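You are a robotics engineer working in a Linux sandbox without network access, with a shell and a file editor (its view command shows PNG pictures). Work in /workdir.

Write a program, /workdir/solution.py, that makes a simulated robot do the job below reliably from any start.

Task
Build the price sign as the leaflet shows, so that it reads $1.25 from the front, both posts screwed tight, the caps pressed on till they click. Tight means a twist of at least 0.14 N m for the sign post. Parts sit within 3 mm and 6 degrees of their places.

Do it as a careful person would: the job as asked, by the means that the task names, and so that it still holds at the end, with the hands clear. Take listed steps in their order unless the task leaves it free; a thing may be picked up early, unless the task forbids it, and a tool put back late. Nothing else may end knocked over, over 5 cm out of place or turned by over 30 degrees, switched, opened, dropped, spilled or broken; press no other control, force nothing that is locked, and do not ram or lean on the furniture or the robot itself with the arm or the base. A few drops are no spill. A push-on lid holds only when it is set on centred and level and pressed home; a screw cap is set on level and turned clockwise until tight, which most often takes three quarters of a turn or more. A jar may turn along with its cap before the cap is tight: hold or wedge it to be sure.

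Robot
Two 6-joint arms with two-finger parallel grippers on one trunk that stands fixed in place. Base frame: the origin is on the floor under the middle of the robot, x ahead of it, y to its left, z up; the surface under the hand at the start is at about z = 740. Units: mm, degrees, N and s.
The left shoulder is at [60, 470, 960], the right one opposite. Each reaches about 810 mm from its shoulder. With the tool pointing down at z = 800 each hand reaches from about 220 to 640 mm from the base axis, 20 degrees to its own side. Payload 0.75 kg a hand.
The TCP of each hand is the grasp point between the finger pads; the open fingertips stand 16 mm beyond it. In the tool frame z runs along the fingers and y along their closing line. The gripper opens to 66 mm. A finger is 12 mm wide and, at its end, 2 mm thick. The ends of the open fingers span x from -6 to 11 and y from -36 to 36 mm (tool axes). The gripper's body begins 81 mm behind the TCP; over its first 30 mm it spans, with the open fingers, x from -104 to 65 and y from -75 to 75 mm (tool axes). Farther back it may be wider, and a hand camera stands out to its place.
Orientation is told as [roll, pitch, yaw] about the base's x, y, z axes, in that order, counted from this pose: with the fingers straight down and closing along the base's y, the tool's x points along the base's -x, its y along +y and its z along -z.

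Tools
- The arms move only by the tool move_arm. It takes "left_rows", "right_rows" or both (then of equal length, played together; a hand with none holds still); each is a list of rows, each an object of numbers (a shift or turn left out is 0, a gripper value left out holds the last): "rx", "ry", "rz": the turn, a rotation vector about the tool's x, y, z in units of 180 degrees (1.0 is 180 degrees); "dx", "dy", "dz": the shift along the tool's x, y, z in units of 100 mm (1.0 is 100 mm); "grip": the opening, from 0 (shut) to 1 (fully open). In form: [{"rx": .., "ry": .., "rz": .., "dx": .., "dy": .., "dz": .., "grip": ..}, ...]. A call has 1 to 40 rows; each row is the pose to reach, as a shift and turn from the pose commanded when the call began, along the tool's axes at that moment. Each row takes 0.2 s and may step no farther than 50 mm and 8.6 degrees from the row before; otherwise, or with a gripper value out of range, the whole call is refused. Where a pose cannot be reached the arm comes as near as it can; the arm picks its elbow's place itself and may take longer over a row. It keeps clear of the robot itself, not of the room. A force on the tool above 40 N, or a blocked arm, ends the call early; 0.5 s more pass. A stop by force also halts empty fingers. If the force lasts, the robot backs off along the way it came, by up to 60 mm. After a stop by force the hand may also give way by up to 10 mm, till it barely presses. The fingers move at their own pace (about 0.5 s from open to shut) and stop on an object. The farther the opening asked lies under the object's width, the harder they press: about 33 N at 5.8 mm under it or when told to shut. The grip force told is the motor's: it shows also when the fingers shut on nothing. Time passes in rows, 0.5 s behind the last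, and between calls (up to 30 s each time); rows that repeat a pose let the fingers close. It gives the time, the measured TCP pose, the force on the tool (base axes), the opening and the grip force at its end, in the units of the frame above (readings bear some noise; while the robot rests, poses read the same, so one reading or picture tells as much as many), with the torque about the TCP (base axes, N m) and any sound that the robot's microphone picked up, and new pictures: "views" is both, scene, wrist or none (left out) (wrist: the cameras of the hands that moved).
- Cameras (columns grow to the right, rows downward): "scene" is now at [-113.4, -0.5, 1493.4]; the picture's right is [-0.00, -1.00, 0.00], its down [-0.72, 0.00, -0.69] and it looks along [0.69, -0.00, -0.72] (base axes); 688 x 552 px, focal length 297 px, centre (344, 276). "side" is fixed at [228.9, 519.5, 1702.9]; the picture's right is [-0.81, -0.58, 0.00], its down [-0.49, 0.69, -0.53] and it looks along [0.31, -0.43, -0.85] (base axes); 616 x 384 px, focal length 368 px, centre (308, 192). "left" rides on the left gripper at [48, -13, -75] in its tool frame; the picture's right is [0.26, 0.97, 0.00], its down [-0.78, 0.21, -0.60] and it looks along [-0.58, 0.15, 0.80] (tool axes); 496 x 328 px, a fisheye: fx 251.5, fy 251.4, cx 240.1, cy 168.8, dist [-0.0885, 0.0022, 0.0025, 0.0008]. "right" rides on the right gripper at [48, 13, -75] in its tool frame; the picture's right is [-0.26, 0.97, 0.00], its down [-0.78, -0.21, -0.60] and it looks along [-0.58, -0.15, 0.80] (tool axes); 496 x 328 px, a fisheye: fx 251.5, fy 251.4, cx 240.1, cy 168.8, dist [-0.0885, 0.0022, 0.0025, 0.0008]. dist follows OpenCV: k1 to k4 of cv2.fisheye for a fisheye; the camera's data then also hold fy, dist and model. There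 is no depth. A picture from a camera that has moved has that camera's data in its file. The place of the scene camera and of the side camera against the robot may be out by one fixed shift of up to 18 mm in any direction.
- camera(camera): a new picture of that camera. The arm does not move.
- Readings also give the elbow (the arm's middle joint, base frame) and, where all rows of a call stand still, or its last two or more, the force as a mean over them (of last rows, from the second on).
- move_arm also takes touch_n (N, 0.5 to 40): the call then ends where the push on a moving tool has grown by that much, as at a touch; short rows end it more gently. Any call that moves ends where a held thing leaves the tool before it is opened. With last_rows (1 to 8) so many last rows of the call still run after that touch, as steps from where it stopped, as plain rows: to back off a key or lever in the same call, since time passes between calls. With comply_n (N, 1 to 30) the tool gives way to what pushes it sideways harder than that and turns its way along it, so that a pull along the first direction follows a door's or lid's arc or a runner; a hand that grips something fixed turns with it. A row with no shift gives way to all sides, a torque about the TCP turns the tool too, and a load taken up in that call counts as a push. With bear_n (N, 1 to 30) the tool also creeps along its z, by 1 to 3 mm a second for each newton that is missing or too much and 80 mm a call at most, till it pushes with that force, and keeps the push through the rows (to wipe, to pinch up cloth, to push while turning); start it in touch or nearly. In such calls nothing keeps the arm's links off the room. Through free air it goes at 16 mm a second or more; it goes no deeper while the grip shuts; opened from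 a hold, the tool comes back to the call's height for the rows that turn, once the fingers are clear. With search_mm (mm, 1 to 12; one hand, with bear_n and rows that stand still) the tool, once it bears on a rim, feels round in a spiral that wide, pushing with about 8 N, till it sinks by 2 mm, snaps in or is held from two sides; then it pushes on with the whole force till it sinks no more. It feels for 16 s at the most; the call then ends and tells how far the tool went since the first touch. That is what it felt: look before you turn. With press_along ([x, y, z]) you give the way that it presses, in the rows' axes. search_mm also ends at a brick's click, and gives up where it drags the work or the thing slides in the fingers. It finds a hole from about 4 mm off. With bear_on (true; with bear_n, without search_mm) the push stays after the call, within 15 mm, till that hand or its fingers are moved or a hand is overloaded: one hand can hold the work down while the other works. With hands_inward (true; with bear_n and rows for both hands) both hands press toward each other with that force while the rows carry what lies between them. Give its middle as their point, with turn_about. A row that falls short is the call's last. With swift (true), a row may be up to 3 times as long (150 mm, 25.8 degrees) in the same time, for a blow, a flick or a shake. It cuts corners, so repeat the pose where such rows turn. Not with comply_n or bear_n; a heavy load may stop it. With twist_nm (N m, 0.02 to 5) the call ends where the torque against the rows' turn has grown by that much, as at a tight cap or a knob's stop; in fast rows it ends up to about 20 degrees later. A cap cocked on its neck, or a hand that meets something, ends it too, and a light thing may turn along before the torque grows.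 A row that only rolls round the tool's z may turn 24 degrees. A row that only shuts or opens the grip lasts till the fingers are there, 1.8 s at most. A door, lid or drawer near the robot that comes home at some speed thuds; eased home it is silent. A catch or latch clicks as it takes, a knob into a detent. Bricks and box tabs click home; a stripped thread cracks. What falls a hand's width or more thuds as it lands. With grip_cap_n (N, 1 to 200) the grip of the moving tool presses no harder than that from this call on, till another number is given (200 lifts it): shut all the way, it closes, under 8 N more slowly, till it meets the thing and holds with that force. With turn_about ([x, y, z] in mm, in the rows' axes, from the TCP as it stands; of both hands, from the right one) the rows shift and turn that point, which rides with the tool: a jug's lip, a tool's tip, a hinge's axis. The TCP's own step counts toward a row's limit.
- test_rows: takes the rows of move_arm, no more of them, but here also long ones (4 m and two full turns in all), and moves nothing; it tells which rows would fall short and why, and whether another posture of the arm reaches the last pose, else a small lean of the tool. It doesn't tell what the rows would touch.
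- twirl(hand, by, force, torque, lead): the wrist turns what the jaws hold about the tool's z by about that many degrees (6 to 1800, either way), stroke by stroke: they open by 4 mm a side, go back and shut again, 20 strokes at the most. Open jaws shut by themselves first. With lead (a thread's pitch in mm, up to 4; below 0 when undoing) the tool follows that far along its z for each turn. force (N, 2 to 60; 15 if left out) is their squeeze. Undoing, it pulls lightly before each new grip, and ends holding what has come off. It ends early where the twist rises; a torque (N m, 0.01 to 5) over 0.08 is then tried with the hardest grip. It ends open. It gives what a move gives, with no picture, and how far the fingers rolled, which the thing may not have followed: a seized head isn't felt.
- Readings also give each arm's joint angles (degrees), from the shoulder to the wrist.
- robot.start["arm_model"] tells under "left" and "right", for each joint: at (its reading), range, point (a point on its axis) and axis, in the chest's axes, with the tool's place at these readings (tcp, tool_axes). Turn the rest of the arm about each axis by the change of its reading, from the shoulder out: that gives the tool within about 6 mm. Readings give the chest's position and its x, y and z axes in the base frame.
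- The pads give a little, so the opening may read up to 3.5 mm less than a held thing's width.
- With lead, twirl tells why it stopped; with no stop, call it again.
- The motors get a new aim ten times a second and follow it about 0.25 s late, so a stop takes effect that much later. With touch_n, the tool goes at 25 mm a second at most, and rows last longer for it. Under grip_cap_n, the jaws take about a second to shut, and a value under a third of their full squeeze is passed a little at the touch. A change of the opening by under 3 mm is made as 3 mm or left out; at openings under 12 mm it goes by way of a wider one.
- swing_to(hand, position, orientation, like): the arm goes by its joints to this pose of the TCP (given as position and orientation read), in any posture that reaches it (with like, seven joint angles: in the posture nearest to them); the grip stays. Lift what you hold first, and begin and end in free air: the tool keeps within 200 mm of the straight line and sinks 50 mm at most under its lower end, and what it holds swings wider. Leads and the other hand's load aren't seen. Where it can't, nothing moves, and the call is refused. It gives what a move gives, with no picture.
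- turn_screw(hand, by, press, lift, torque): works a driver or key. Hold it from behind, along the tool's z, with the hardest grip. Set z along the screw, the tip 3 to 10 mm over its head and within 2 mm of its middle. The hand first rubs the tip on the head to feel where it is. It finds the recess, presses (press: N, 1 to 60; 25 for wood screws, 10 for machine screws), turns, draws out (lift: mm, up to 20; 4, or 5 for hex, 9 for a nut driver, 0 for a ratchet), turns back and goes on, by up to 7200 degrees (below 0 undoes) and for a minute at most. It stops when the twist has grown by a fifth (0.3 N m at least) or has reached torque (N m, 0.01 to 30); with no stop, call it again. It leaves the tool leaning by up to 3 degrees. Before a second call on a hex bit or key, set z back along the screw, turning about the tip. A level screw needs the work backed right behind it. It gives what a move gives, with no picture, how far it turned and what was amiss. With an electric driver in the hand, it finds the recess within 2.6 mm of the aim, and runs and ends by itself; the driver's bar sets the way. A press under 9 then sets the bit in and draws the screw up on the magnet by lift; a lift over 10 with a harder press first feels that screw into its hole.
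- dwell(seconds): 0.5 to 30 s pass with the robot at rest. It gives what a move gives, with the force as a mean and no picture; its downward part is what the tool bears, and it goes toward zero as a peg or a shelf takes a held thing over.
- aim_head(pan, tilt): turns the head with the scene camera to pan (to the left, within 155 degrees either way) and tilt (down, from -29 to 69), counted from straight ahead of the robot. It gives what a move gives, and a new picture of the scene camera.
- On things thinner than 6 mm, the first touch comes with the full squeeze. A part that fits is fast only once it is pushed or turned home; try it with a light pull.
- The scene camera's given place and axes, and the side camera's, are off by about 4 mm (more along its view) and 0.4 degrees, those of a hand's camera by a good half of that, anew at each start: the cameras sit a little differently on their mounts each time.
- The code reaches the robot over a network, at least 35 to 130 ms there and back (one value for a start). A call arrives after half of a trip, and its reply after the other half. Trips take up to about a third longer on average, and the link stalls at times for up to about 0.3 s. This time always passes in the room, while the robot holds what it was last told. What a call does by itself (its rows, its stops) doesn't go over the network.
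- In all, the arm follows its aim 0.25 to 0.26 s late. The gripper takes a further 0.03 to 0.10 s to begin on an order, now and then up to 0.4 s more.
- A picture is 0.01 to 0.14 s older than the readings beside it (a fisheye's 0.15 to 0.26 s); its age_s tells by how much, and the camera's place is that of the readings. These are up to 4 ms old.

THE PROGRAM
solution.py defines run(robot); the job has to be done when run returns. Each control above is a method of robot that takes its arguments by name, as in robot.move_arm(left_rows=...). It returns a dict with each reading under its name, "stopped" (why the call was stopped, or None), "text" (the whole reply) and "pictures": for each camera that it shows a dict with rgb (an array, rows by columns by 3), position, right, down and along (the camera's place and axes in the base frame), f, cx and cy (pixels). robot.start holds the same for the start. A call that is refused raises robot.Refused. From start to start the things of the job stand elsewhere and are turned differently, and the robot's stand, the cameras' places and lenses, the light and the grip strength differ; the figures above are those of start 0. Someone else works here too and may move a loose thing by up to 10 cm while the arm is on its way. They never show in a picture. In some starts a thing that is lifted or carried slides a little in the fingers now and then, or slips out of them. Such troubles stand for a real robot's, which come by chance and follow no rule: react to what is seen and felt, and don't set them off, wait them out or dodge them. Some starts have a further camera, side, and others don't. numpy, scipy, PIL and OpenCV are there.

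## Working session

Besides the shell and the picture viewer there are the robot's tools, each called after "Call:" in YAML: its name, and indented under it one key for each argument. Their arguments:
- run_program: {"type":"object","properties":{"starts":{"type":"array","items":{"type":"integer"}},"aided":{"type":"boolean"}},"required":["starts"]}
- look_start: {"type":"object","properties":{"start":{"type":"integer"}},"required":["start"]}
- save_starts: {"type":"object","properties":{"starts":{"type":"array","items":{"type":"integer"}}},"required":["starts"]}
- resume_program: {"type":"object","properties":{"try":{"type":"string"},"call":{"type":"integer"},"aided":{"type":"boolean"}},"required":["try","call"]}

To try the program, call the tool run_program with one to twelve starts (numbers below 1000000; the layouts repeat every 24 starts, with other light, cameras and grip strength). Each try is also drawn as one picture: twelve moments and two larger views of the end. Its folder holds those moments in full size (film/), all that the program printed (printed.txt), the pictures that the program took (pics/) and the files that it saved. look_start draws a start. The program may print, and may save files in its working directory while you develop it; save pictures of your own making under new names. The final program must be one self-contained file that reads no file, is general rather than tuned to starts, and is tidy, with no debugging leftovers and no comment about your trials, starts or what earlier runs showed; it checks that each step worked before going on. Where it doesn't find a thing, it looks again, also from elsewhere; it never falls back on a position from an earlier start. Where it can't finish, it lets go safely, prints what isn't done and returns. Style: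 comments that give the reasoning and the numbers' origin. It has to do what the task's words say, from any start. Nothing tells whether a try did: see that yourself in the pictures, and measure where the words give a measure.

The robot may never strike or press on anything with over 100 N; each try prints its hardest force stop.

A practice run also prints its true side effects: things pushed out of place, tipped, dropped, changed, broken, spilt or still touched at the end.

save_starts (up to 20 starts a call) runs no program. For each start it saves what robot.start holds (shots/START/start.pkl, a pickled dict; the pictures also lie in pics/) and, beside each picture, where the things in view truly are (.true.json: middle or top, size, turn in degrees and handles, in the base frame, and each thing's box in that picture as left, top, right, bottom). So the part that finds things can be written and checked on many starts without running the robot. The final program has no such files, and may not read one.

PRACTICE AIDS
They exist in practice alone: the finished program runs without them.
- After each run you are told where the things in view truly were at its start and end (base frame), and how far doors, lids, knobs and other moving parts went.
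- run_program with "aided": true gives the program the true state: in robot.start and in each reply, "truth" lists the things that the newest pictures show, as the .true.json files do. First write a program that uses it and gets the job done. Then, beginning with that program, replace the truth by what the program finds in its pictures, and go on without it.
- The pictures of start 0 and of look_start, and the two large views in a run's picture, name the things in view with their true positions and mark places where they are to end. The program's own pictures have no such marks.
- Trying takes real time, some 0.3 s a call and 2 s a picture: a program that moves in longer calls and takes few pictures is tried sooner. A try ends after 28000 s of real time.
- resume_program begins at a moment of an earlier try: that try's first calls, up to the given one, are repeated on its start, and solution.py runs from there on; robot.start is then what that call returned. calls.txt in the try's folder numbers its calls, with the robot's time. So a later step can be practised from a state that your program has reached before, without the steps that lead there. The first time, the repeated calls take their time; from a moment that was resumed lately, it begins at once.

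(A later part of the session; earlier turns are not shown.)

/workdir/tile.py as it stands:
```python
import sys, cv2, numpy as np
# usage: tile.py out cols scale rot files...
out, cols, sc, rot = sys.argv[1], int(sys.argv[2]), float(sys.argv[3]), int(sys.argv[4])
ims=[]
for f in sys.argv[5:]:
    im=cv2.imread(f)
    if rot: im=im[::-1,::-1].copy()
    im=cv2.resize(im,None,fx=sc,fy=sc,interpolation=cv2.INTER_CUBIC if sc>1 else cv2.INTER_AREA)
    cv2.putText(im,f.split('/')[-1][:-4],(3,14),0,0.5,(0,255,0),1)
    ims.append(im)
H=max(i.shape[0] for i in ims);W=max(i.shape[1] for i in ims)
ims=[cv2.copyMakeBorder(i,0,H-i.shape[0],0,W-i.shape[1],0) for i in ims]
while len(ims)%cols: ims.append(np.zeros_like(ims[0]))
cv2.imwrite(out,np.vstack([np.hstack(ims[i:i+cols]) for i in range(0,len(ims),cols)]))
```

Call:
run_program:
  starts: [1,9]
  aided: true

```text
start 1: the program ran to its end; ended at 77 s after 76 calls; force stops 0; side effects: none; picture: runs/014_start1/film.png
truly, at the start (base frame, mm): sign base middle [616.0, 59.0, 755.0], turned -105.0 degrees; tile rail middle [317.0, -144.0, 750.0], turned 94.0 degrees; five tile middle [588.0, -162.0, 780.0], turned -90.0 degrees; dollar tile middle [588.0, -266.0, 780.0], turned -90.0 degrees; point tile middle [588.0, -318.0, 780.0], turned -90.0 degrees; two tile middle [653.0, -188.0, 812.0], turned -90.0 degrees; one tile middle [653.0, -292.0, 812.0], turned -90.0 degrees; grooved rail middle [432.0, -286.0, 751.0], turned -101.0 degrees; red header card middle [660.0, 320.0, 786.0], turned -90.0 degrees; white foot card middle [616.0, 320.0, 767.0], turned -90.0 degrees; sign post middle [493.0, 161.0, 813.0], turned 108.0 degrees; sign post middle [374.0, 307.0, 813.0], turned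 69.0 degrees; post cap middle [406.0, 364.0, 751.0], turned 60.0 degrees; post cap middle [468.0, 394.0, 751.0], turned 18.0 degrees; divider middle [513.0, -635.0, 773.0], turned 0.0 degrees; divider middle [513.0, -595.0, 773.0], turned 0.0 degrees
truly, at the end (base frame, mm): sign base middle [616.0, 59.0, 755.0], turned -105.0 degrees; tile rail middle [317.0, -144.0, 750.0], turned 94.0 degrees; five tile middle [588.0, -162.0, 780.0], turned -90.0 degrees; dollar tile middle [588.0, -266.0, 780.0], turned -90.0 degrees; point tile middle [588.0, -318.0, 780.0], turned -90.0 degrees; two tile middle [653.0, -188.0, 812.0], turned -90.0 degrees; one tile middle [653.0, -292.0, 812.0], turned -90.0 degrees; grooved rail middle [432.0, -286.0, 751.0], turned -101.0 degrees; red header card middle [660.0, 320.0, 786.0], turned -90.0 degrees; white foot card middle [616.0, 320.0, 767.0], turned -90.0 degrees; sign post middle [493.0, 161.0, 813.0], turned 108.0 degrees; sign post middle [374.0, 307.0, 813.0], turned 69.0 degrees; post cap middle [406.0, 364.0, 751.0], turned 60.0 degrees; post cap middle [468.0, 394.0, 751.0], turned 18.0 degrees; three tile middle [588.0, -214.0, 780.0], turned -90.0 degrees

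start 9: the program ran to its end; ended at 77 s after 76 calls; force stops 0; side effects: none; picture: runs/014_start9/film.png
truly, at the start (base frame, mm): sign base middle [355.0, 28.0, 755.0], turned -82.0 degrees; tile rail middle [507.0, 61.0, 750.0], turned 101.0 degrees; five tile middle [588.0, -162.0, 780.0], turned -90.0 degrees; dollar tile middle [588.0, -266.0, 780.0], turned -90.0 degrees; point tile middle [588.0, -318.0, 780.0], turned -90.0 degrees; two tile middle [653.0, -188.0, 812.0], turned -90.0 degrees; one tile middle [653.0, -292.0, 812.0], turned -90.0 degrees; grooved rail middle [417.0, -326.0, 751.0], turned 7.0 degrees; red header card middle [660.0, 320.0, 786.0], turned -90.0 degrees; white foot card middle [616.0, 320.0, 767.0], turned -90.0 degrees; sign post middle [586.0, 112.0, 813.0], turned 80.0 degrees; sign post middle [487.0, 324.0, 813.0], turned 91.0 degrees; post cap middle [561.0, 298.0, 751.0], turned 54.0 degrees; post cap middle [437.0, 474.0, 751.0], turned -50.0 degrees; divider middle [513.0, -635.0, 773.0], turned 0.0 degrees; divider middle [513.0, -595.0, 773.0], turned 0.0 degrees
truly, at the end (base frame, mm): sign base middle [355.0, 28.0, 755.0], turned -82.0 degrees; tile rail middle [507.0, 61.0, 750.0], turned 101.0 degrees; five tile middle [588.0, -162.0, 780.0], turned -90.0 degrees; dollar tile middle [588.0, -266.0, 780.0], turned -90.0 degrees; point tile middle [588.0, -318.0, 780.0], turned -90.0 degrees; two tile middle [653.0, -188.0, 812.0], turned -90.0 degrees; one tile middle [653.0, -292.0, 812.0], turned -90.0 degrees; grooved rail middle [417.0, -326.0, 751.0], turned 7.0 degrees; red header card middle [660.0, 320.0, 786.0], turned -90.0 degrees; white foot card middle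 [616.0, 320.0, 767.0], turned -90.0 degrees; sign post middle [586.0, 112.0, 813.0], turned 80.0 degrees; sign post middle [487.0, 324.0, 813.0], turned 91.0 degrees; post cap middle [561.0, 298.0, 751.0], turned 54.0 degrees; post cap middle [437.0, 474.0, 751.0], turned -50.0 degrees; price sign leaflet middle [815.0, 119.0, 873.0], turned -97.0 degrees; divider middle [513.0, -515.0, 773.0], turned 0.0 degrees
```

```bash
cd /workdir; cat runs/014_start1/log.txt | sed 's/  */ /g; s/dq \[[^]]*\]//' | cut -c1-130; echo; cat runs/014_start9/log.txt | sed 's/  */ /g; s/dq \[[^]]*\]//; s/ F .*//' | cut -c1-130 | head -32
```

```text
null 10.0  q [-0.01 0.48 0.88 -0.12 0.03 0.11] p [359.6, 122.1, 966.0] F [-4.9, -10.9, -1.9] [-0.1, 0.15, 0.01]
null 11.0  q [ 0. 0.55 0.76 -0.14 0.08 0.13] p [359.6, 122.4, 966.0] F [-6.2, -10.5, -0.1] [-0.08, 0.11, 0.0]
null 11.9  q [-0. 0.58 0.68 -0.14 0.12 0.13] p [359.7, 122.5, 966.1] F [-5.2, -9.9, 0.2] [-0.08, 0.08, 0.02]
null 12.8  q [-0.02 0.55 0.79 -0.01 -0.04 -0.06] p [359.7, 122.6, 966.1] F [-4.5, -9.2, -0.5] [-0.12, 0.1, 0.02]
up 14.0  q [ 0.01 0.57 -2.88 -0.32 4. 0.36] p [360.1, 123.4, 984.1] F [-4.3, -7.1, -3.1] [0.22, -0.03, -0.01]
down 15.1  q [-0. 0.55 0.39 -0.27 0.04 0.23] p [360.5, 123.4, 968.8] F [1.6, 3.2, 3.7] [-0.18, 0.03, -0.01]
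up 16.3  q [ 0. 0.65 -3.1 -0.33 4.24 0.36] p [360.2, 123.4, 984.3] F [-2.8, -6.6, -3.3] [0.2, -0.02, 0.0]
down 17.4  q [-0.03 0.62 0.42 -0.18 -0.06 0.22] p [360.7, 123.5, 968.0] F [1.4, 3.0, 2.5] [-0.17, 0.09, 0.01]
up 18.6  q [-0.02 0.6 -2.67 -0.3 3.96 0.32] p [360.1, 122.8, 982.3] F [-3.0, -5.6, -2.7] [0.21, -0.04, 0.04]
down 19.7  q [-0. 0.61 0.08 -0.36 0.08 0.38] p [361.1, 124.1, 970.3] F [0.7, 1.2, 3.2] [-0.19, 0.04, 0.02]
up 20.9  q [-0. 0.53 -1.86 -0.41 3.51 0.46] p [359.6, 121.6, 978.0] F [-2.6, -3.4, -4.0] [0.16, -0.07, -0.02]
down 22.0  q [-0.03 0.56 0.58 -0.18 -0.06 0.22] p [360.5, 123.0, 967.5] F [1.8, 3.2, 3.8] [-0.18, 0.07, -0.01]
up 23.2  q [ 0.02 0.64 -2.78 -0.34 4.03 0.37] p [359.9, 123.1, 982.5] F [-2.0, -6.0, -3.4] [0.24, -0.03, 0.03]
down 24.3  q [ 0.02 0.6 0.34 -0.4 0.14 0.42] p [360.5, 123.3, 968.4] F [2.7, 3.9, 2.9] [-0.22, -0.02, -0.03]
up 25.5  q [ 0. 0.59 -2.54 -0.32 3.93 0.35] p [359.8, 122.6, 981.4] F [-3.4, -5.8, -4.1] [0.15, -0.05, -0.01]
down 26.6  q [ 0.01 0.54 0.57 -0.38 -0.03 0.4 ] p [360.4, 123.0, 967.8] F [2.0, 4.4, 2.4] [-0.17, 0.09, 0.02]
up 27.8  q [ 0. 0.56 -2.85 -0.32 4.07 0.36] p [360.0, 123.1, 983.8] F [-2.4, -6.0, -3.2] [0.2, 0.0, -0.03]
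down 28.9  q [-0.02 0.58 0.57 -0.2 -0.06 0.24] p [360.4, 123.1, 967.4] F [1.9, 4.9, 2.3] [-0.21, 0.04, 0.02]
stair0 29.7  q [ 0.02 0.65 0.54 -0.39 -0.11 0.41] p [360.5, 123.3, 966.9] F [-1.2, -4.2, 2.1] [-0.07, 0.06, 0.0]
stair0 30.4  q [ 0.02 0.65 0.55 -0.18 -0.12 0.1 ] p [360.1, 123.5, 966.8] F [-1.4, -5.1, 0.3] [0.13, -0.19, 0.01]
stair0 31.2  q [ 0.09 0.57 0.7 -0.25 -0.19 0.2 ] p [359.4, 123.5, 966.8] F [-2.0, -4.2, 0.1] [0.15, -0.09, -0.01]
stair0 31.9  q [ 0.33 0.68 0.54 -0.15 -0.03 0.17] p [356.7, 125.0, 966.4] F [0.6, 0.9, 2.2] [0.03, 0.09, 0.0]
stair0 32.6  q [ 0.51 0.62 0.72 -0.33 -0.16 0.43] p [355.1, 125.5, 966.0] F [-2.4, -4.6, -0.8] [0.21, -0.06, 0.0]
stair0 33.4  q [ 0.54 0.66 0.6 -0.24 0.23 0.16] p [354.3, 125.2, 965.6] F [-4.9, -11.2, -2.3] [0.14, -0.19, 0.02]
stair0 34.1  q [ 0.52 0.67 0.49 -0.03 0.34 -0.16] p [354.1, 125.4, 966.1] F [-6.0, -12.2, -1.5] [0.17, -0.14, -0.03]
stair0 35.0  q [ 0.53 0.69 0.44 -0.11 0.16 0.21] p [354.5, 125.9, 966.6] F [0.0, -0.9, 0.9] [-0.16, 0.12, 0.01]
stair0 35.9  q [ 0.48 0.66 0.57 0.01 -0.14 0.16] p [354.9, 126.1, 966.6] F [1.8, 3.2, 2.1] [-0.18, 0.02, 0.0]
stair0 36.6  q [ 0.41 0.68 0.52 -0.09 -0.01 0.18] p [355.7, 125.5, 966.5] F [1.9, 4.4, 1.9] [-0.14, 0.0, 0.02]
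stair0 37.4  q [ 0.28 0.69 0.61 0.05 -0.09 -0.03] p [356.8, 124.9, 966.0] F [2.3, 4.6, 2.6] [-0.17, 0.03, 0.02]
stair0 38.1  q [ 0.16 0.69 0.61 0.17 -0.1 -0.21] p [357.8, 124.4, 965.9] F [-0.2, 0.4, 1.7] [-0.13, -0.03, 0.0]
stair4 38.9  q [ 0.15 0.69 0.6 -0.14 0.1 0.24] p [358.3, 123.6, 965.5] F [-5.1, -10.3, -0.6] [0.2, -0.07, -0.01]
stair4 39.7  q [ 0.12 0.68 0.63 -0.02 0.18 0.05] p [358.2, 123.3, 965.2] F [-3.6, -5.6, -1.2] [0.14, -0.19, 0.01]
stair4 40.4  q [ 0.11 0.7 0.62 -0.01 0.17 0.04] p [358.3, 123.3, 965.1] F [-0.7, -2.1, 0.7] [0.0, -0.11, -0.01]
stair4 41.2  q [ 0.13 0.76 0.49 -0.09 0.34 0.03] p [358.3, 123.3, 965.0] F [0.4, 0.3, 1.4] [0.11, -0.13, -0.02]
stair4 42.1  q [ 0.12 0.7 0.78 -0.08 0.21 0.01] p [358.1, 122.7, 963.8] F [1.7, 2.1, 0.7] [0.13, -0.11, -0.02]
stair4 42.9  q [ 0.11 0.69 0.81 -0.08 0.29 0.01] p [358.0, 122.4, 963.5] F [-0.3, -0.4, -0.8] [0.18, -0.16, -0.02]
stair4 43.6  q [ 0.11 0.67 0.85 -0.08 0.27 0. ] p [358.0, 122.3, 963.5] F [-0.9, 0.4, -0.6] [0.15, -0.11, 0.0]
stair4 44.5  q [ 0.12 0.7 0.79 -0.11 0.5 0.05] p [357.7, 122.0, 963.1] F [-3.1, -5.2, -2.7] [0.12, -0.13, -0.01]
stair4 45.2  q [ 0.12 0.7 0.79 -0.11 0.5 0.05] p [357.7, 122.0, 963.1] F [-2.6, -4.4, -1.4] [0.16, -0.15, 0.02]
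stair4 46.0  q [ 0.08 0.68 0.77 0.06 0.64 -0.12] p [357.6, 121.7, 963.1] F [-5.4, -9.7, -1.2] [0.18, -0.1, -0.03]
stair4 46.9  q [ 0.11 0.76 0.17 -0.1 0.76 0.04] p [358.4, 123.2, 966.4] F [-1.0, -1.7, 1.9] [-0.11, 0.13, -0.01]
stair4 47.6  q [ 0.07 0.79 0.11 0.06 0.6 -0.18] p [358.8, 123.7, 966.9] F [-0.7, -0.1, 0.7] [-0.02, 0.08, 0.0]
stair2 48.4  q [ 0.07 0.73 0.53 0.03 0.13 -0.24] p [358.8, 123.5, 965.5] F [0.8, 3.7, 3.3] [-0.14, 0.06, 0.02]
stair2 49.1  q [ 0.07 0.76 0.99 0.04 -0.15 -0.27] p [358.5, 122.8, 962.4] F [0.9, 4.3, 2.3] [-0.2, 0.05, 0.06]
stair2 50.0  q [ 0.07 0.76 1.47 -0.27 -0.35 0.18] p [358.6, 121.5, 959.2] F [-1.1, -1.6, 0.7] [0.13, -0.14, -0.01]
stair2 50.7  q [ 0.08 0.75 1.47 -0.1 -0.12 -0.09] p [357.9, 121.2, 958.9] F [-1.0, -2.1, 0.6] [0.16, -0.11, -0.01]
stair2 51.6  q [ 0.09 0.81 1.85 -0.12 -0.27 -0.08] p [357.4, 120.4, 955.7] F [0.2, 0.8, -0.1] [0.07, -0.1, 0.02]
stair2 52.4  q [ 0.09 0.81 1.86 -0.14 -0.08 -0.07] p [357.2, 119.9, 955.2] F [-0.6, -0.3, 0.5] [0.21, -0.15, -0.03]
stair2 53.1  q [ 0.03 0.75 1.86 0.04 0.29 -0.25] p [357.0, 118.9, 955.1] F [-5.1, -10.9, -1.7] [0.18, -0.12, -0.04]
stair2 54.0  q [ 0.04 0.77 1.29 0.02 0.64 -0.21] p [357.3, 119.9, 958.3] F [-6.5, -11.0, -1.7] [0.16, -0.15, -0.01]
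stair2 54.7  q [ 0.05 0.81 1.2 0.07 0.59 -0.16] p [357.3, 120.4, 958.6] F [-3.8, -8.0, -0.2] [-0.16, 0.15, -0.02]
stair2 55.6  q [ 0.07 0.8 1.07 0.08 -0.07 -0.22] p [358.2, 122.4, 961.2] F [1.7, 4.7, 1.4] [-0.2, 0.03, -0.01]
stair2 56.4  q [ 0.07 0.81 1.06 0.06 0.03 -0.21] p [358.1, 122.2, 960.9] F [-5.5, -9.3, -2.5] [0.18, -0.14, -0.07]
stair2 57.1  q [ 0.04 0.82 0.44 0.18 0.54 -0.38] p [358.5, 122.8, 964.2] F [-6.2, -10.5, -1.8] [0.16, -0.1, -0.01]
up 58.4  q [ 0.02 0.89 -2.69 -0.13 4. 0.15] p [359.3, 123.3, 979.0] F [0.3, -0.1, -2.8] [0.11, -0.11, -0.01]
slow 61.6  q [ 0. 0.79 0.62 0.11 -0.01 -0.13] p [359.4, 123.3, 964.5] F [2.6, 6.3, 2.3] [-0.22, 0.03, -0.03]
up 62.8  q [ 0.02 0.82 -2.72 0.05 4.1 -0.13] p [358.8, 123.3, 979.8] F [-3.0, -3.0, -3.7] [0.23, -0.04, 0.0]
slow 66.1  q [-0. 0.78 0.46 0.12 0.05 -0.14] p [359.6, 123.6, 965.6] F [2.1, 4.0, 2.4] [-0.15, 0.08, 0.02]
up 67.2  q [ 0. 0.79 -2.58 0.02 4.09 0.02] p [358.9, 122.8, 979.1] F [-1.3, -2.9, -4.1] [0.21, -0.03, 0.02]
slow 70.5  q [ 0.03 0.81 0.66 -0.02 0.03 0.06] p [359.3, 123.1, 963.9] F [1.9, 6.4, 2.6] [-0.23, 0.03, 0.04]
up 71.7  q [-0.01 0.76 -2.56 0.05 4. -0. ] p [359.1, 122.9, 979.5] F [-1.3, -3.6, -4.3] [0.24, -0.02, -0.02]
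slow 75.0  q [-0.02 0.8 0.39 0.13 0.11 -0.16] p [359.8, 123.6, 965.8] F [2.9, 5.1, 3.3] [-0.19, 0.03, 0.03]
swing 75.7 [-0.01 0.81 0.18 0.11 0.31 -0.14] [359.8, 123.8, 966.8] 7, 39.3, 0.0, 57.8, 2.5, 41.9, -3.8]/right_elbow: [168.0, -260.
swing 76.5 [ 0. 0.8 0.11 0.09 0.5 -0.11] [359.6, 123.6, 967.1] 7, 39.3, 0.0, 57.7, 2.5, 42.1, -3.8]/right_elbow: [168.0, -260.0, 1
swing 77.2 [-0. 0.82 0.02 0.09 0.56 -0.11] [359.7, 123.7, 967.3] 7, 39.3, 0.0, 57.7, 2.5, 42.1, -3.8]/right_elbow: [168.0, -260.0,

null 9.2  q [-0.26 0.45 0.72 0.13 0.01 -0.08] p [460.2, 100.7, 962.8]
null 10.2  q [-0.25 0.47 0.68 0.13 0.03 -0.07] p [460.2, 100.6, 962.8]
null 11.1  q [-0.25 0.52 0.59 0.13 0.07 -0.07] p [460.3, 100.5, 962.8]
null 12.1  q [-0.25 0.54 0.55 0.13 0.09 -0.06] p [460.3, 100.4, 962.8]
up 13.3  q [-0.21 2.02 -6.9 0.13 6.07 -0.11] p [460.8, 99.5, 987.5]
down 14.4  q [-0.2 1.76 -0.78 0.15 0.71 -0.12] p [461.5, 98.7, 958.1]
up 15.6  q [-0.17 2.21 -7.29 0.13 6.26 -0.07] p [460.8, 98.9, 987.7]
down 16.8  q [-0.17 1.89 -0.55 0.14 0.76 -0.09] p [460.6, 99.1, 955.7]
up 18.1  q [-0.18 2.13 -6.36 0.15 5.92 -0.08] p [459.9, 99.8, 983.6]
down 19.2  q [-0.13 1.95 -0.66 0.09 0.61 -0.06] p [461.1, 98.4, 955.7]
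up 20.4  q [-0.14 2.13 -6.97 0.16 6.12 -0.13] p [460.3, 98.9, 986.8]
down 21.6  q [-0.12 1.85 -0.4 0.14 0.65 -0.13] p [460.2, 98.8, 955.3]
up 22.7  q [-0.14 2.19 -6.44 0.17 6.03 -0.14] p [459.5, 99.6, 983.4]
down 23.9  q [-0.08 1.83 0.16 0.08 0.32 -0.1 ] p [459.6, 99.1, 952.5]
up 25.1  q [-0.16 2.14 -5.74 0.19 5.48 -0.16] p [459.6, 99.7, 980.3]
down 26.3  q [-0.13 1.81 0.23 0.18 0.26 -0.15] p [459.7, 99.2, 952.4]
up 27.4  q [-0.12 2. -5.57 0.17 5.36 -0.12] p [459.3, 99.5, 980.8]
down 28.6  q [-0.11 1.69 0.38 0.16 0.12 -0.12] p [459.6, 99.1, 952.7]
stair0 29.4  q [-0.05 1.66 0.48 0.16 0.05 -0.07] p [459.2, 98.8, 952.5]
stair0 30.1  q [0.05 1.74 0.35 0.16 0.1 0.03] p [458.7, 97.9, 952.4]
stair0 30.9  q [ 0.11 1.74 0.32 0.16 0.14 -0.01] p [458.3, 97.5, 952.6]
stair0 31.7  q [0.24 1.73 0.23 0.16 0.23 0.12] p [457.4, 96.6, 953.1]
stair0 32.5  q [ 0.26 1.74 0.17 0.16 0.29 -0.06] p [457.3, 96.5, 953.4]
stair0 33.2  q [ 0.26 1.74 0.12 0.16 0.33 -0.06] p [457.3, 96.5, 953.6]
stair0 34.0  q [ 0.25 1.82 -0.01 0.16 0.39 -0.07] p [457.5, 96.4, 953.6]
stair0 34.8  q [ 0.26 1.7 0.18 0.14 0.22 -0.06] p [457.5, 96.4, 953.7]
stair0 35.7  q [ 0.27 1.62 0.45 0.14 0.04 -0.05] p [457.3, 96.5, 953.1]
stair0 36.5  q [ 0.27 1.62 0.4 0.14 0.08 -0.05] p [457.3, 96.5, 953.3]
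stair0 37.3  q [ 0.23 1.65 0.33 0.14 0.12 -0.09] p [457.6, 96.7, 953.4]
stair0 38.1  q [ 0.01 1.6 0.4 0.14 0.1 -0.11] p [458.9, 98.3, 953.5]
stair4 38.8  q [-0. 1.6 0.37 0.14 0.12 -0.12] p [459.0, 98.4, 953.6]
stair4 39.6  q [-0.01 1.5 0.55 0.02 -0.02 -0.14] p [459.3, 98.8, 953.7]
```

```bash
cd /workdir && ls runs/013_start2/dbg | tail -8 | tr '\n' ' '; grep -A12 "^>enter.*grooved" runs/013_start2/log.txt | grep -v "^  look" | cut -c1-150; grep -A30 "^>enter.*grooved" runs/013_start10/log.txt | grep -v "^  look" | cut -c1-150;  grep -A45 "^>enter.*tile rail 74" runs/013_start2/log.txt | grep -v "^  look" | cut -c1-150 | head -30; python tile.py v/a.png 2 0.85 0 runs/013_start2/dbg/0583_left.jpg runs/013_start2/dbg/0584_right.jpg
```

```text
0575_left.jpg 0576_right.jpg 0583_left.jpg 0584_right.jpg 0591_left.jpg 0592_right.jpg 0599_left.jpg 0600_right.jpg >enter #559 t=773.1 grooved rail 32.0 8
     check_hold #562 [-1.78 -0.49 37.35 -0.07  0.37 -0.11] [0.3  0.17 0.22] [1.2, -0.8, 2.2]
     slide #563 [ 0.25  0.11 34.23 -0.04 -0.11  0.23] [0.52 0.48 0.31] [1.1, -1.1, 4.3]
     slide #564 [ 0.09 -0.09 33.03 -0.25 -0.5  -0.02] [0.55 0.51 0.35] [-5.1, 4.9, 16.1]
     slide #565 [-0.28  0.08 33.07  0.36 -0.01 -0.05] [0.56 0.53 0.39] [-7.3, 9.7, 2.8]
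     check_hold #568 [-0.62  0.03 33.16  0.18  0.    0.06] [0.29 0.15 0.21] [-7.2, 8.1, 1.1]
     slide #569 [-0.63 -0.07 33.37  0.18  0.1   0.06] [0.29 0.17 0.22] [2.0, -4.2, -2.4]
     slide #570 [-0.29 -0.32 33.87 -0.2   0.12  0.03] [0.44 0.39 0.24] [1.1, -2.5, -1.5]
     slide #571 [-0.23 -0.38 34.07 -0.11  0.01 -0.05] [0.45 0.41 0.24] [0.2, -1.0, -3.9]
>enter #455 t=619.4 grooved rail 32.0 8
     check_hold #458 [ 7.76  0.09 39.31  0.8  -1.35  0.38] [0.3  0.18 0.22] [-0.2, 0.7, 3.8]
     slide #459 [ 8.88  0.23 39.31  0.82 -1.83  0.78] [0.53 0.47 0.25] [3.9, -5.4, -2.5]
     slide #460 [ 7.84 -1.07 38.92  0.6  -1.63  0.32] [0.58 0.52 0.25] [3.9, -7.0, -1.4]
     slide #461 [ 4.89  0.54 36.38  0.38 -1.25  0.46] [0.63 0.58 0.36] [5.5, -7.4, -0.9]
     slide #462 [ 5.55  0.05 36.14 -0.36 -1.69  0.42] [0.64 0.6  0.39] [-5.3, 4.9, 19.3]
     slide #463 [ 5.2   0.02 36.33 -0.44 -0.68  0.43] [0.67 0.65 0.42] [-3.7, 5.5, 6.5]
     check_hold #466 [ 5.23  0.15 36.57 -0.36 -0.46  0.33] [0.29 0.17 0.21] [-3.6, 5.5, 7.1]
     slide #467 [-0.97  0.69 33.1   0.28  0.09 -0.17] [0.38 0.32 0.3 ] [4.0, -3.0, 0.0]
     slide #468 [-0.81  0.88 33.44  0.17  0.29 -0.09] [0.47 0.43 0.31] [-1.0, 2.4, -4.8]
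     slide #469 [-0.48 -0.16 34.83 -0.03  0.28 -0.04] [0.5  0.46 0.32] [-2.8, 4.9, -3.3]
     slide #470 [-0.59  0.84 19.25  0.4   0.48 -0.07] [0.6  0.58 0.42] [2.6, -2.2, 4.2]
<inspect #477 t=639.2 ('grooved rail', array([-0.98,  0.12,  6.74,  1.65,  1.58,  0.15]), array([0.41, 0.35, 0.4 , 0.88, 0.21, 0.12]), (array([343.2, 
== checkpoint grooved at call 477 t=639.2
>enter #317 t=468.2 tile rail 74.0 8
     check_hold #320 [-0.24 -0.06 77.75 -0.03  0.11  0.23] [0.25 0.16 0.2 ] [0.9, -0.2, 2.4]
     slide #321 [-0.32 -0.24 76.33 -0.11  0.03  0.11] [0.29 0.24 0.22] [1.5, -1.3, 3.2]
     slide #322 [ 0.2  -0.1  75.09 -0.21 -0.34 -0.34] [0.39 0.37 0.27] [-4.6, 4.9, 20.3]
     slide #323 [-0.26 -0.02 75.18  0.11  0.06 -0.25] [0.41 0.4  0.31] [-8.3, 9.3, 2.2]
     check_hold #326 [-0.19 -0.13 75.26  0.25  0.13 -0.14] [0.22 0.15 0.18] [-7.3, 9.4, 3.5]
     slide #327 [-0.19 -0.13 75.26  0.25  0.13 -0.14] [0.22 0.15 0.18] [3.4, -5.8, 1.1]
     slide #328 [-0.29 -0.15 75.26  0.25  0.13 -0.14] [0.22 0.15 0.18] [4.8, -5.8, -0.8]
     slide #329 [-0.23 -0.11 75.45 -0.04  0.15 -0.15] [0.35 0.32 0.2 ] [3.8, -6.2, -0.6]
     slide #330 [ 0.3  -0.19 74.93 -0.32 -0.43 -0.22] [0.47 0.46 0.29] [-7.5, 6.8, 26.2]
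     slide #331 [-0.04  0.   74.93  0.28 -0.04 -0.26] [0.49 0.48 0.34] [-10.2, 10.4, 8.1]
     check_hold #334 [-0.07 -0.08 75.11  0.49  0.02 -0.15] [0.22 0.14 0.18] [-8.7, 10.6, 8.1]
     slide #335 [-0.2  -0.05 75.18  0.   -0.05 -0.22] [0.41 0.39 0.28] [1.5, -4.5, 3.5]
     slide #336 [-0.25  0.17 75.88  0.04 -0.06  0.17] [0.42 0.4  0.28] [-2.6, 4.6, -3.5]
     slide #337 [ 0.46  0.16 76.88 -0.16 -0.04  0.2 ] [0.45 0.44 0.28] [-2.0, 1.8, -1.1]
     slide #338 [ 1.02 -0.33 75.96 -0.09 -0.54 -0.08] [0.53 0.52 0.3 ] [-8.4, 8.7, 30.4]
     slide #339 [ 0.87 -0.49 76.76 -0.17 -0.33 -0.02] [0.54 0.54 0.31] [-6.2, 8.3, -1.9]
     check_hold #342 [ 1.13 -0.44 77.1  -0.03 -0.3   0.26] [0.23 0.14 0.18] [-5.0, 6.2, -2.1]
     slide #343 [ 1.05 -0.5  76.99 -0.2  -0.09  0.12] [0.38 0.34 0.19] [0.3, -1.0, 4.4]
     slide #344 [-0.62  0.27 75.46  0.01  0.11  0.08] [0.4  0.35 0.22] [2.3, -2.7, 1.3]
     slide #345 [-0.5   0.16 75.76 -0.09  0.12  0.04] [0.4  0.36 0.22] [-5.3, 6.6, -3.2]
     slide #346 [ 0.28 -0.17 73.63  0.09 -0.19 -0.22] [0.48 0.46 0.28] [-2.8, 4.6, 12.0]
     slide #347 [-1.63  1.19 63.26  0.92  0.88 -0.32] [0.49 0.47 0.37] [0.3, -0.8, -7.4]
     check_hold #350 [-1.57  1.15 64.79  0.91  1.1  -0.24] [0.22 0.13 0.18] [0.4, -0.6, -6.9]
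     slide #351 [-1.08  0.6  68.9   0.43  0.74  0.03] [0.24 0.15 0.29] [2.3, -2.9, -6.1]
     slide #352 [-0.55 -0.56 73.4  -0.06  0.37  0.38] [0.24 0.15 0.33] [1.1, -3.4, -6.3]
     slide #353 [-1.06  0.63 75.37 -0.05  0.07  0.17] [0.33 0.27 0.36] [6.0, -8.2, -3.5]
     slide #354 [-0.64  0.5  65.06  0.11  0.22 -0.19] [0.41 0.39 0.39] [-1.9, 0.8, 5.1]
<inspect #361 t=506.5 ('tile rail', array([-1.21,  0.1 ,  4.27,  2.84,  0.05, -0.26]), array([0.3 , 0.23, 0.3 , 0.65, 0.19, 0.1 ]), (array([357.9, 129
== checkpoint rail at call 361 t=506.5
```

View /workdir/v/a.png

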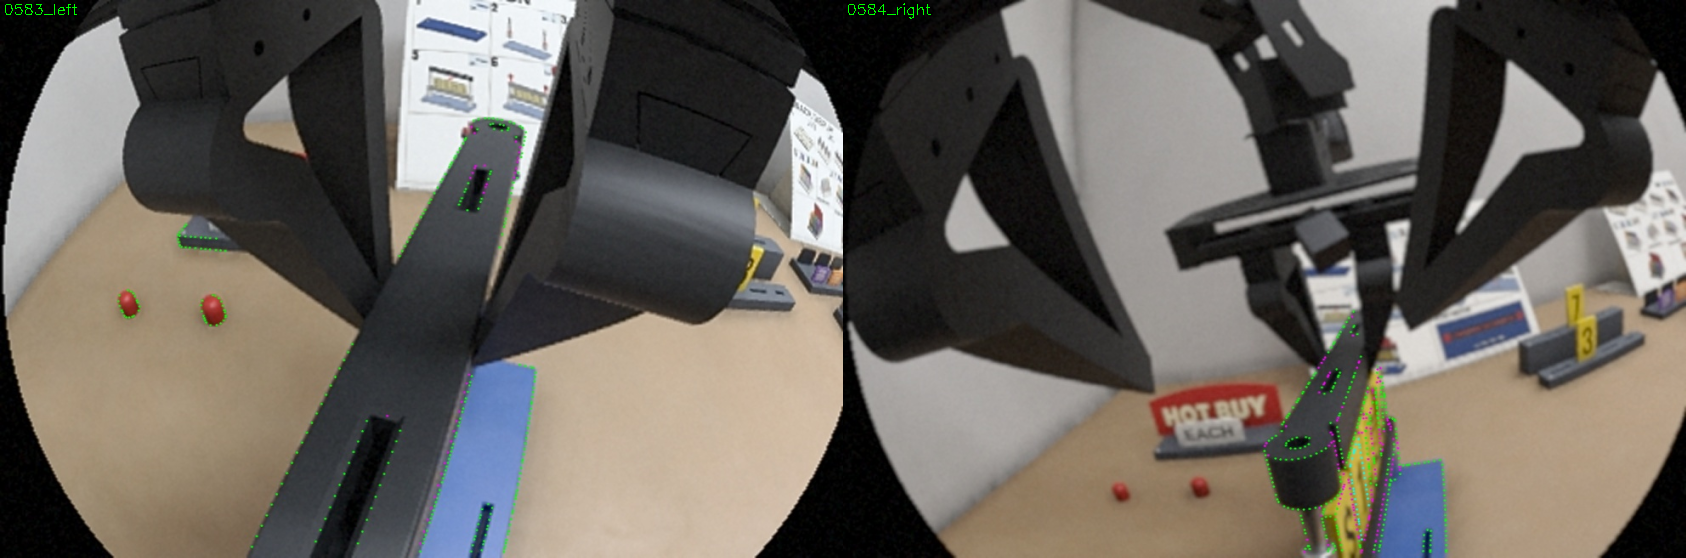

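```bash
cd /workdir && ls && wc -l src/*.py
```

```text
bundle.pkl
bundle.py
bundle2.py
dev.py
ex1.py
ex2.py
ex3.py
ex4.py
ex5.py
ex6.py
exlib.py
lay.py
mk.py
mock.py
mounts.pkl
pics
refine.py
runs
shots
solution.py
src
start0
t1.py
t10.py
t11.py
t12.py
t13.py
t14.py
t15.py
t16.py
t17.py
t18.py
t2.py
t3.py
t4.py
t5.py
t6.py
t7.py
t8.py
t9.py
tile.py
v
views.pkl
zoom.py
  162 src/a_geom.py
  167 src/b_shapes.py
  176 src/c_view.py
   58 src/d_hand.py
   79 src/e_parts.py
   77 src/explib.py
  135 src/f_belief.py
  208 src/g_arm.py
  165 src/h_room.py
  263 src/j_handling.py
  210 src/k_site.py
  104 src/l_fitting.py
  115 src/m_build.py
   84 src/rec.py
 2003 total
```

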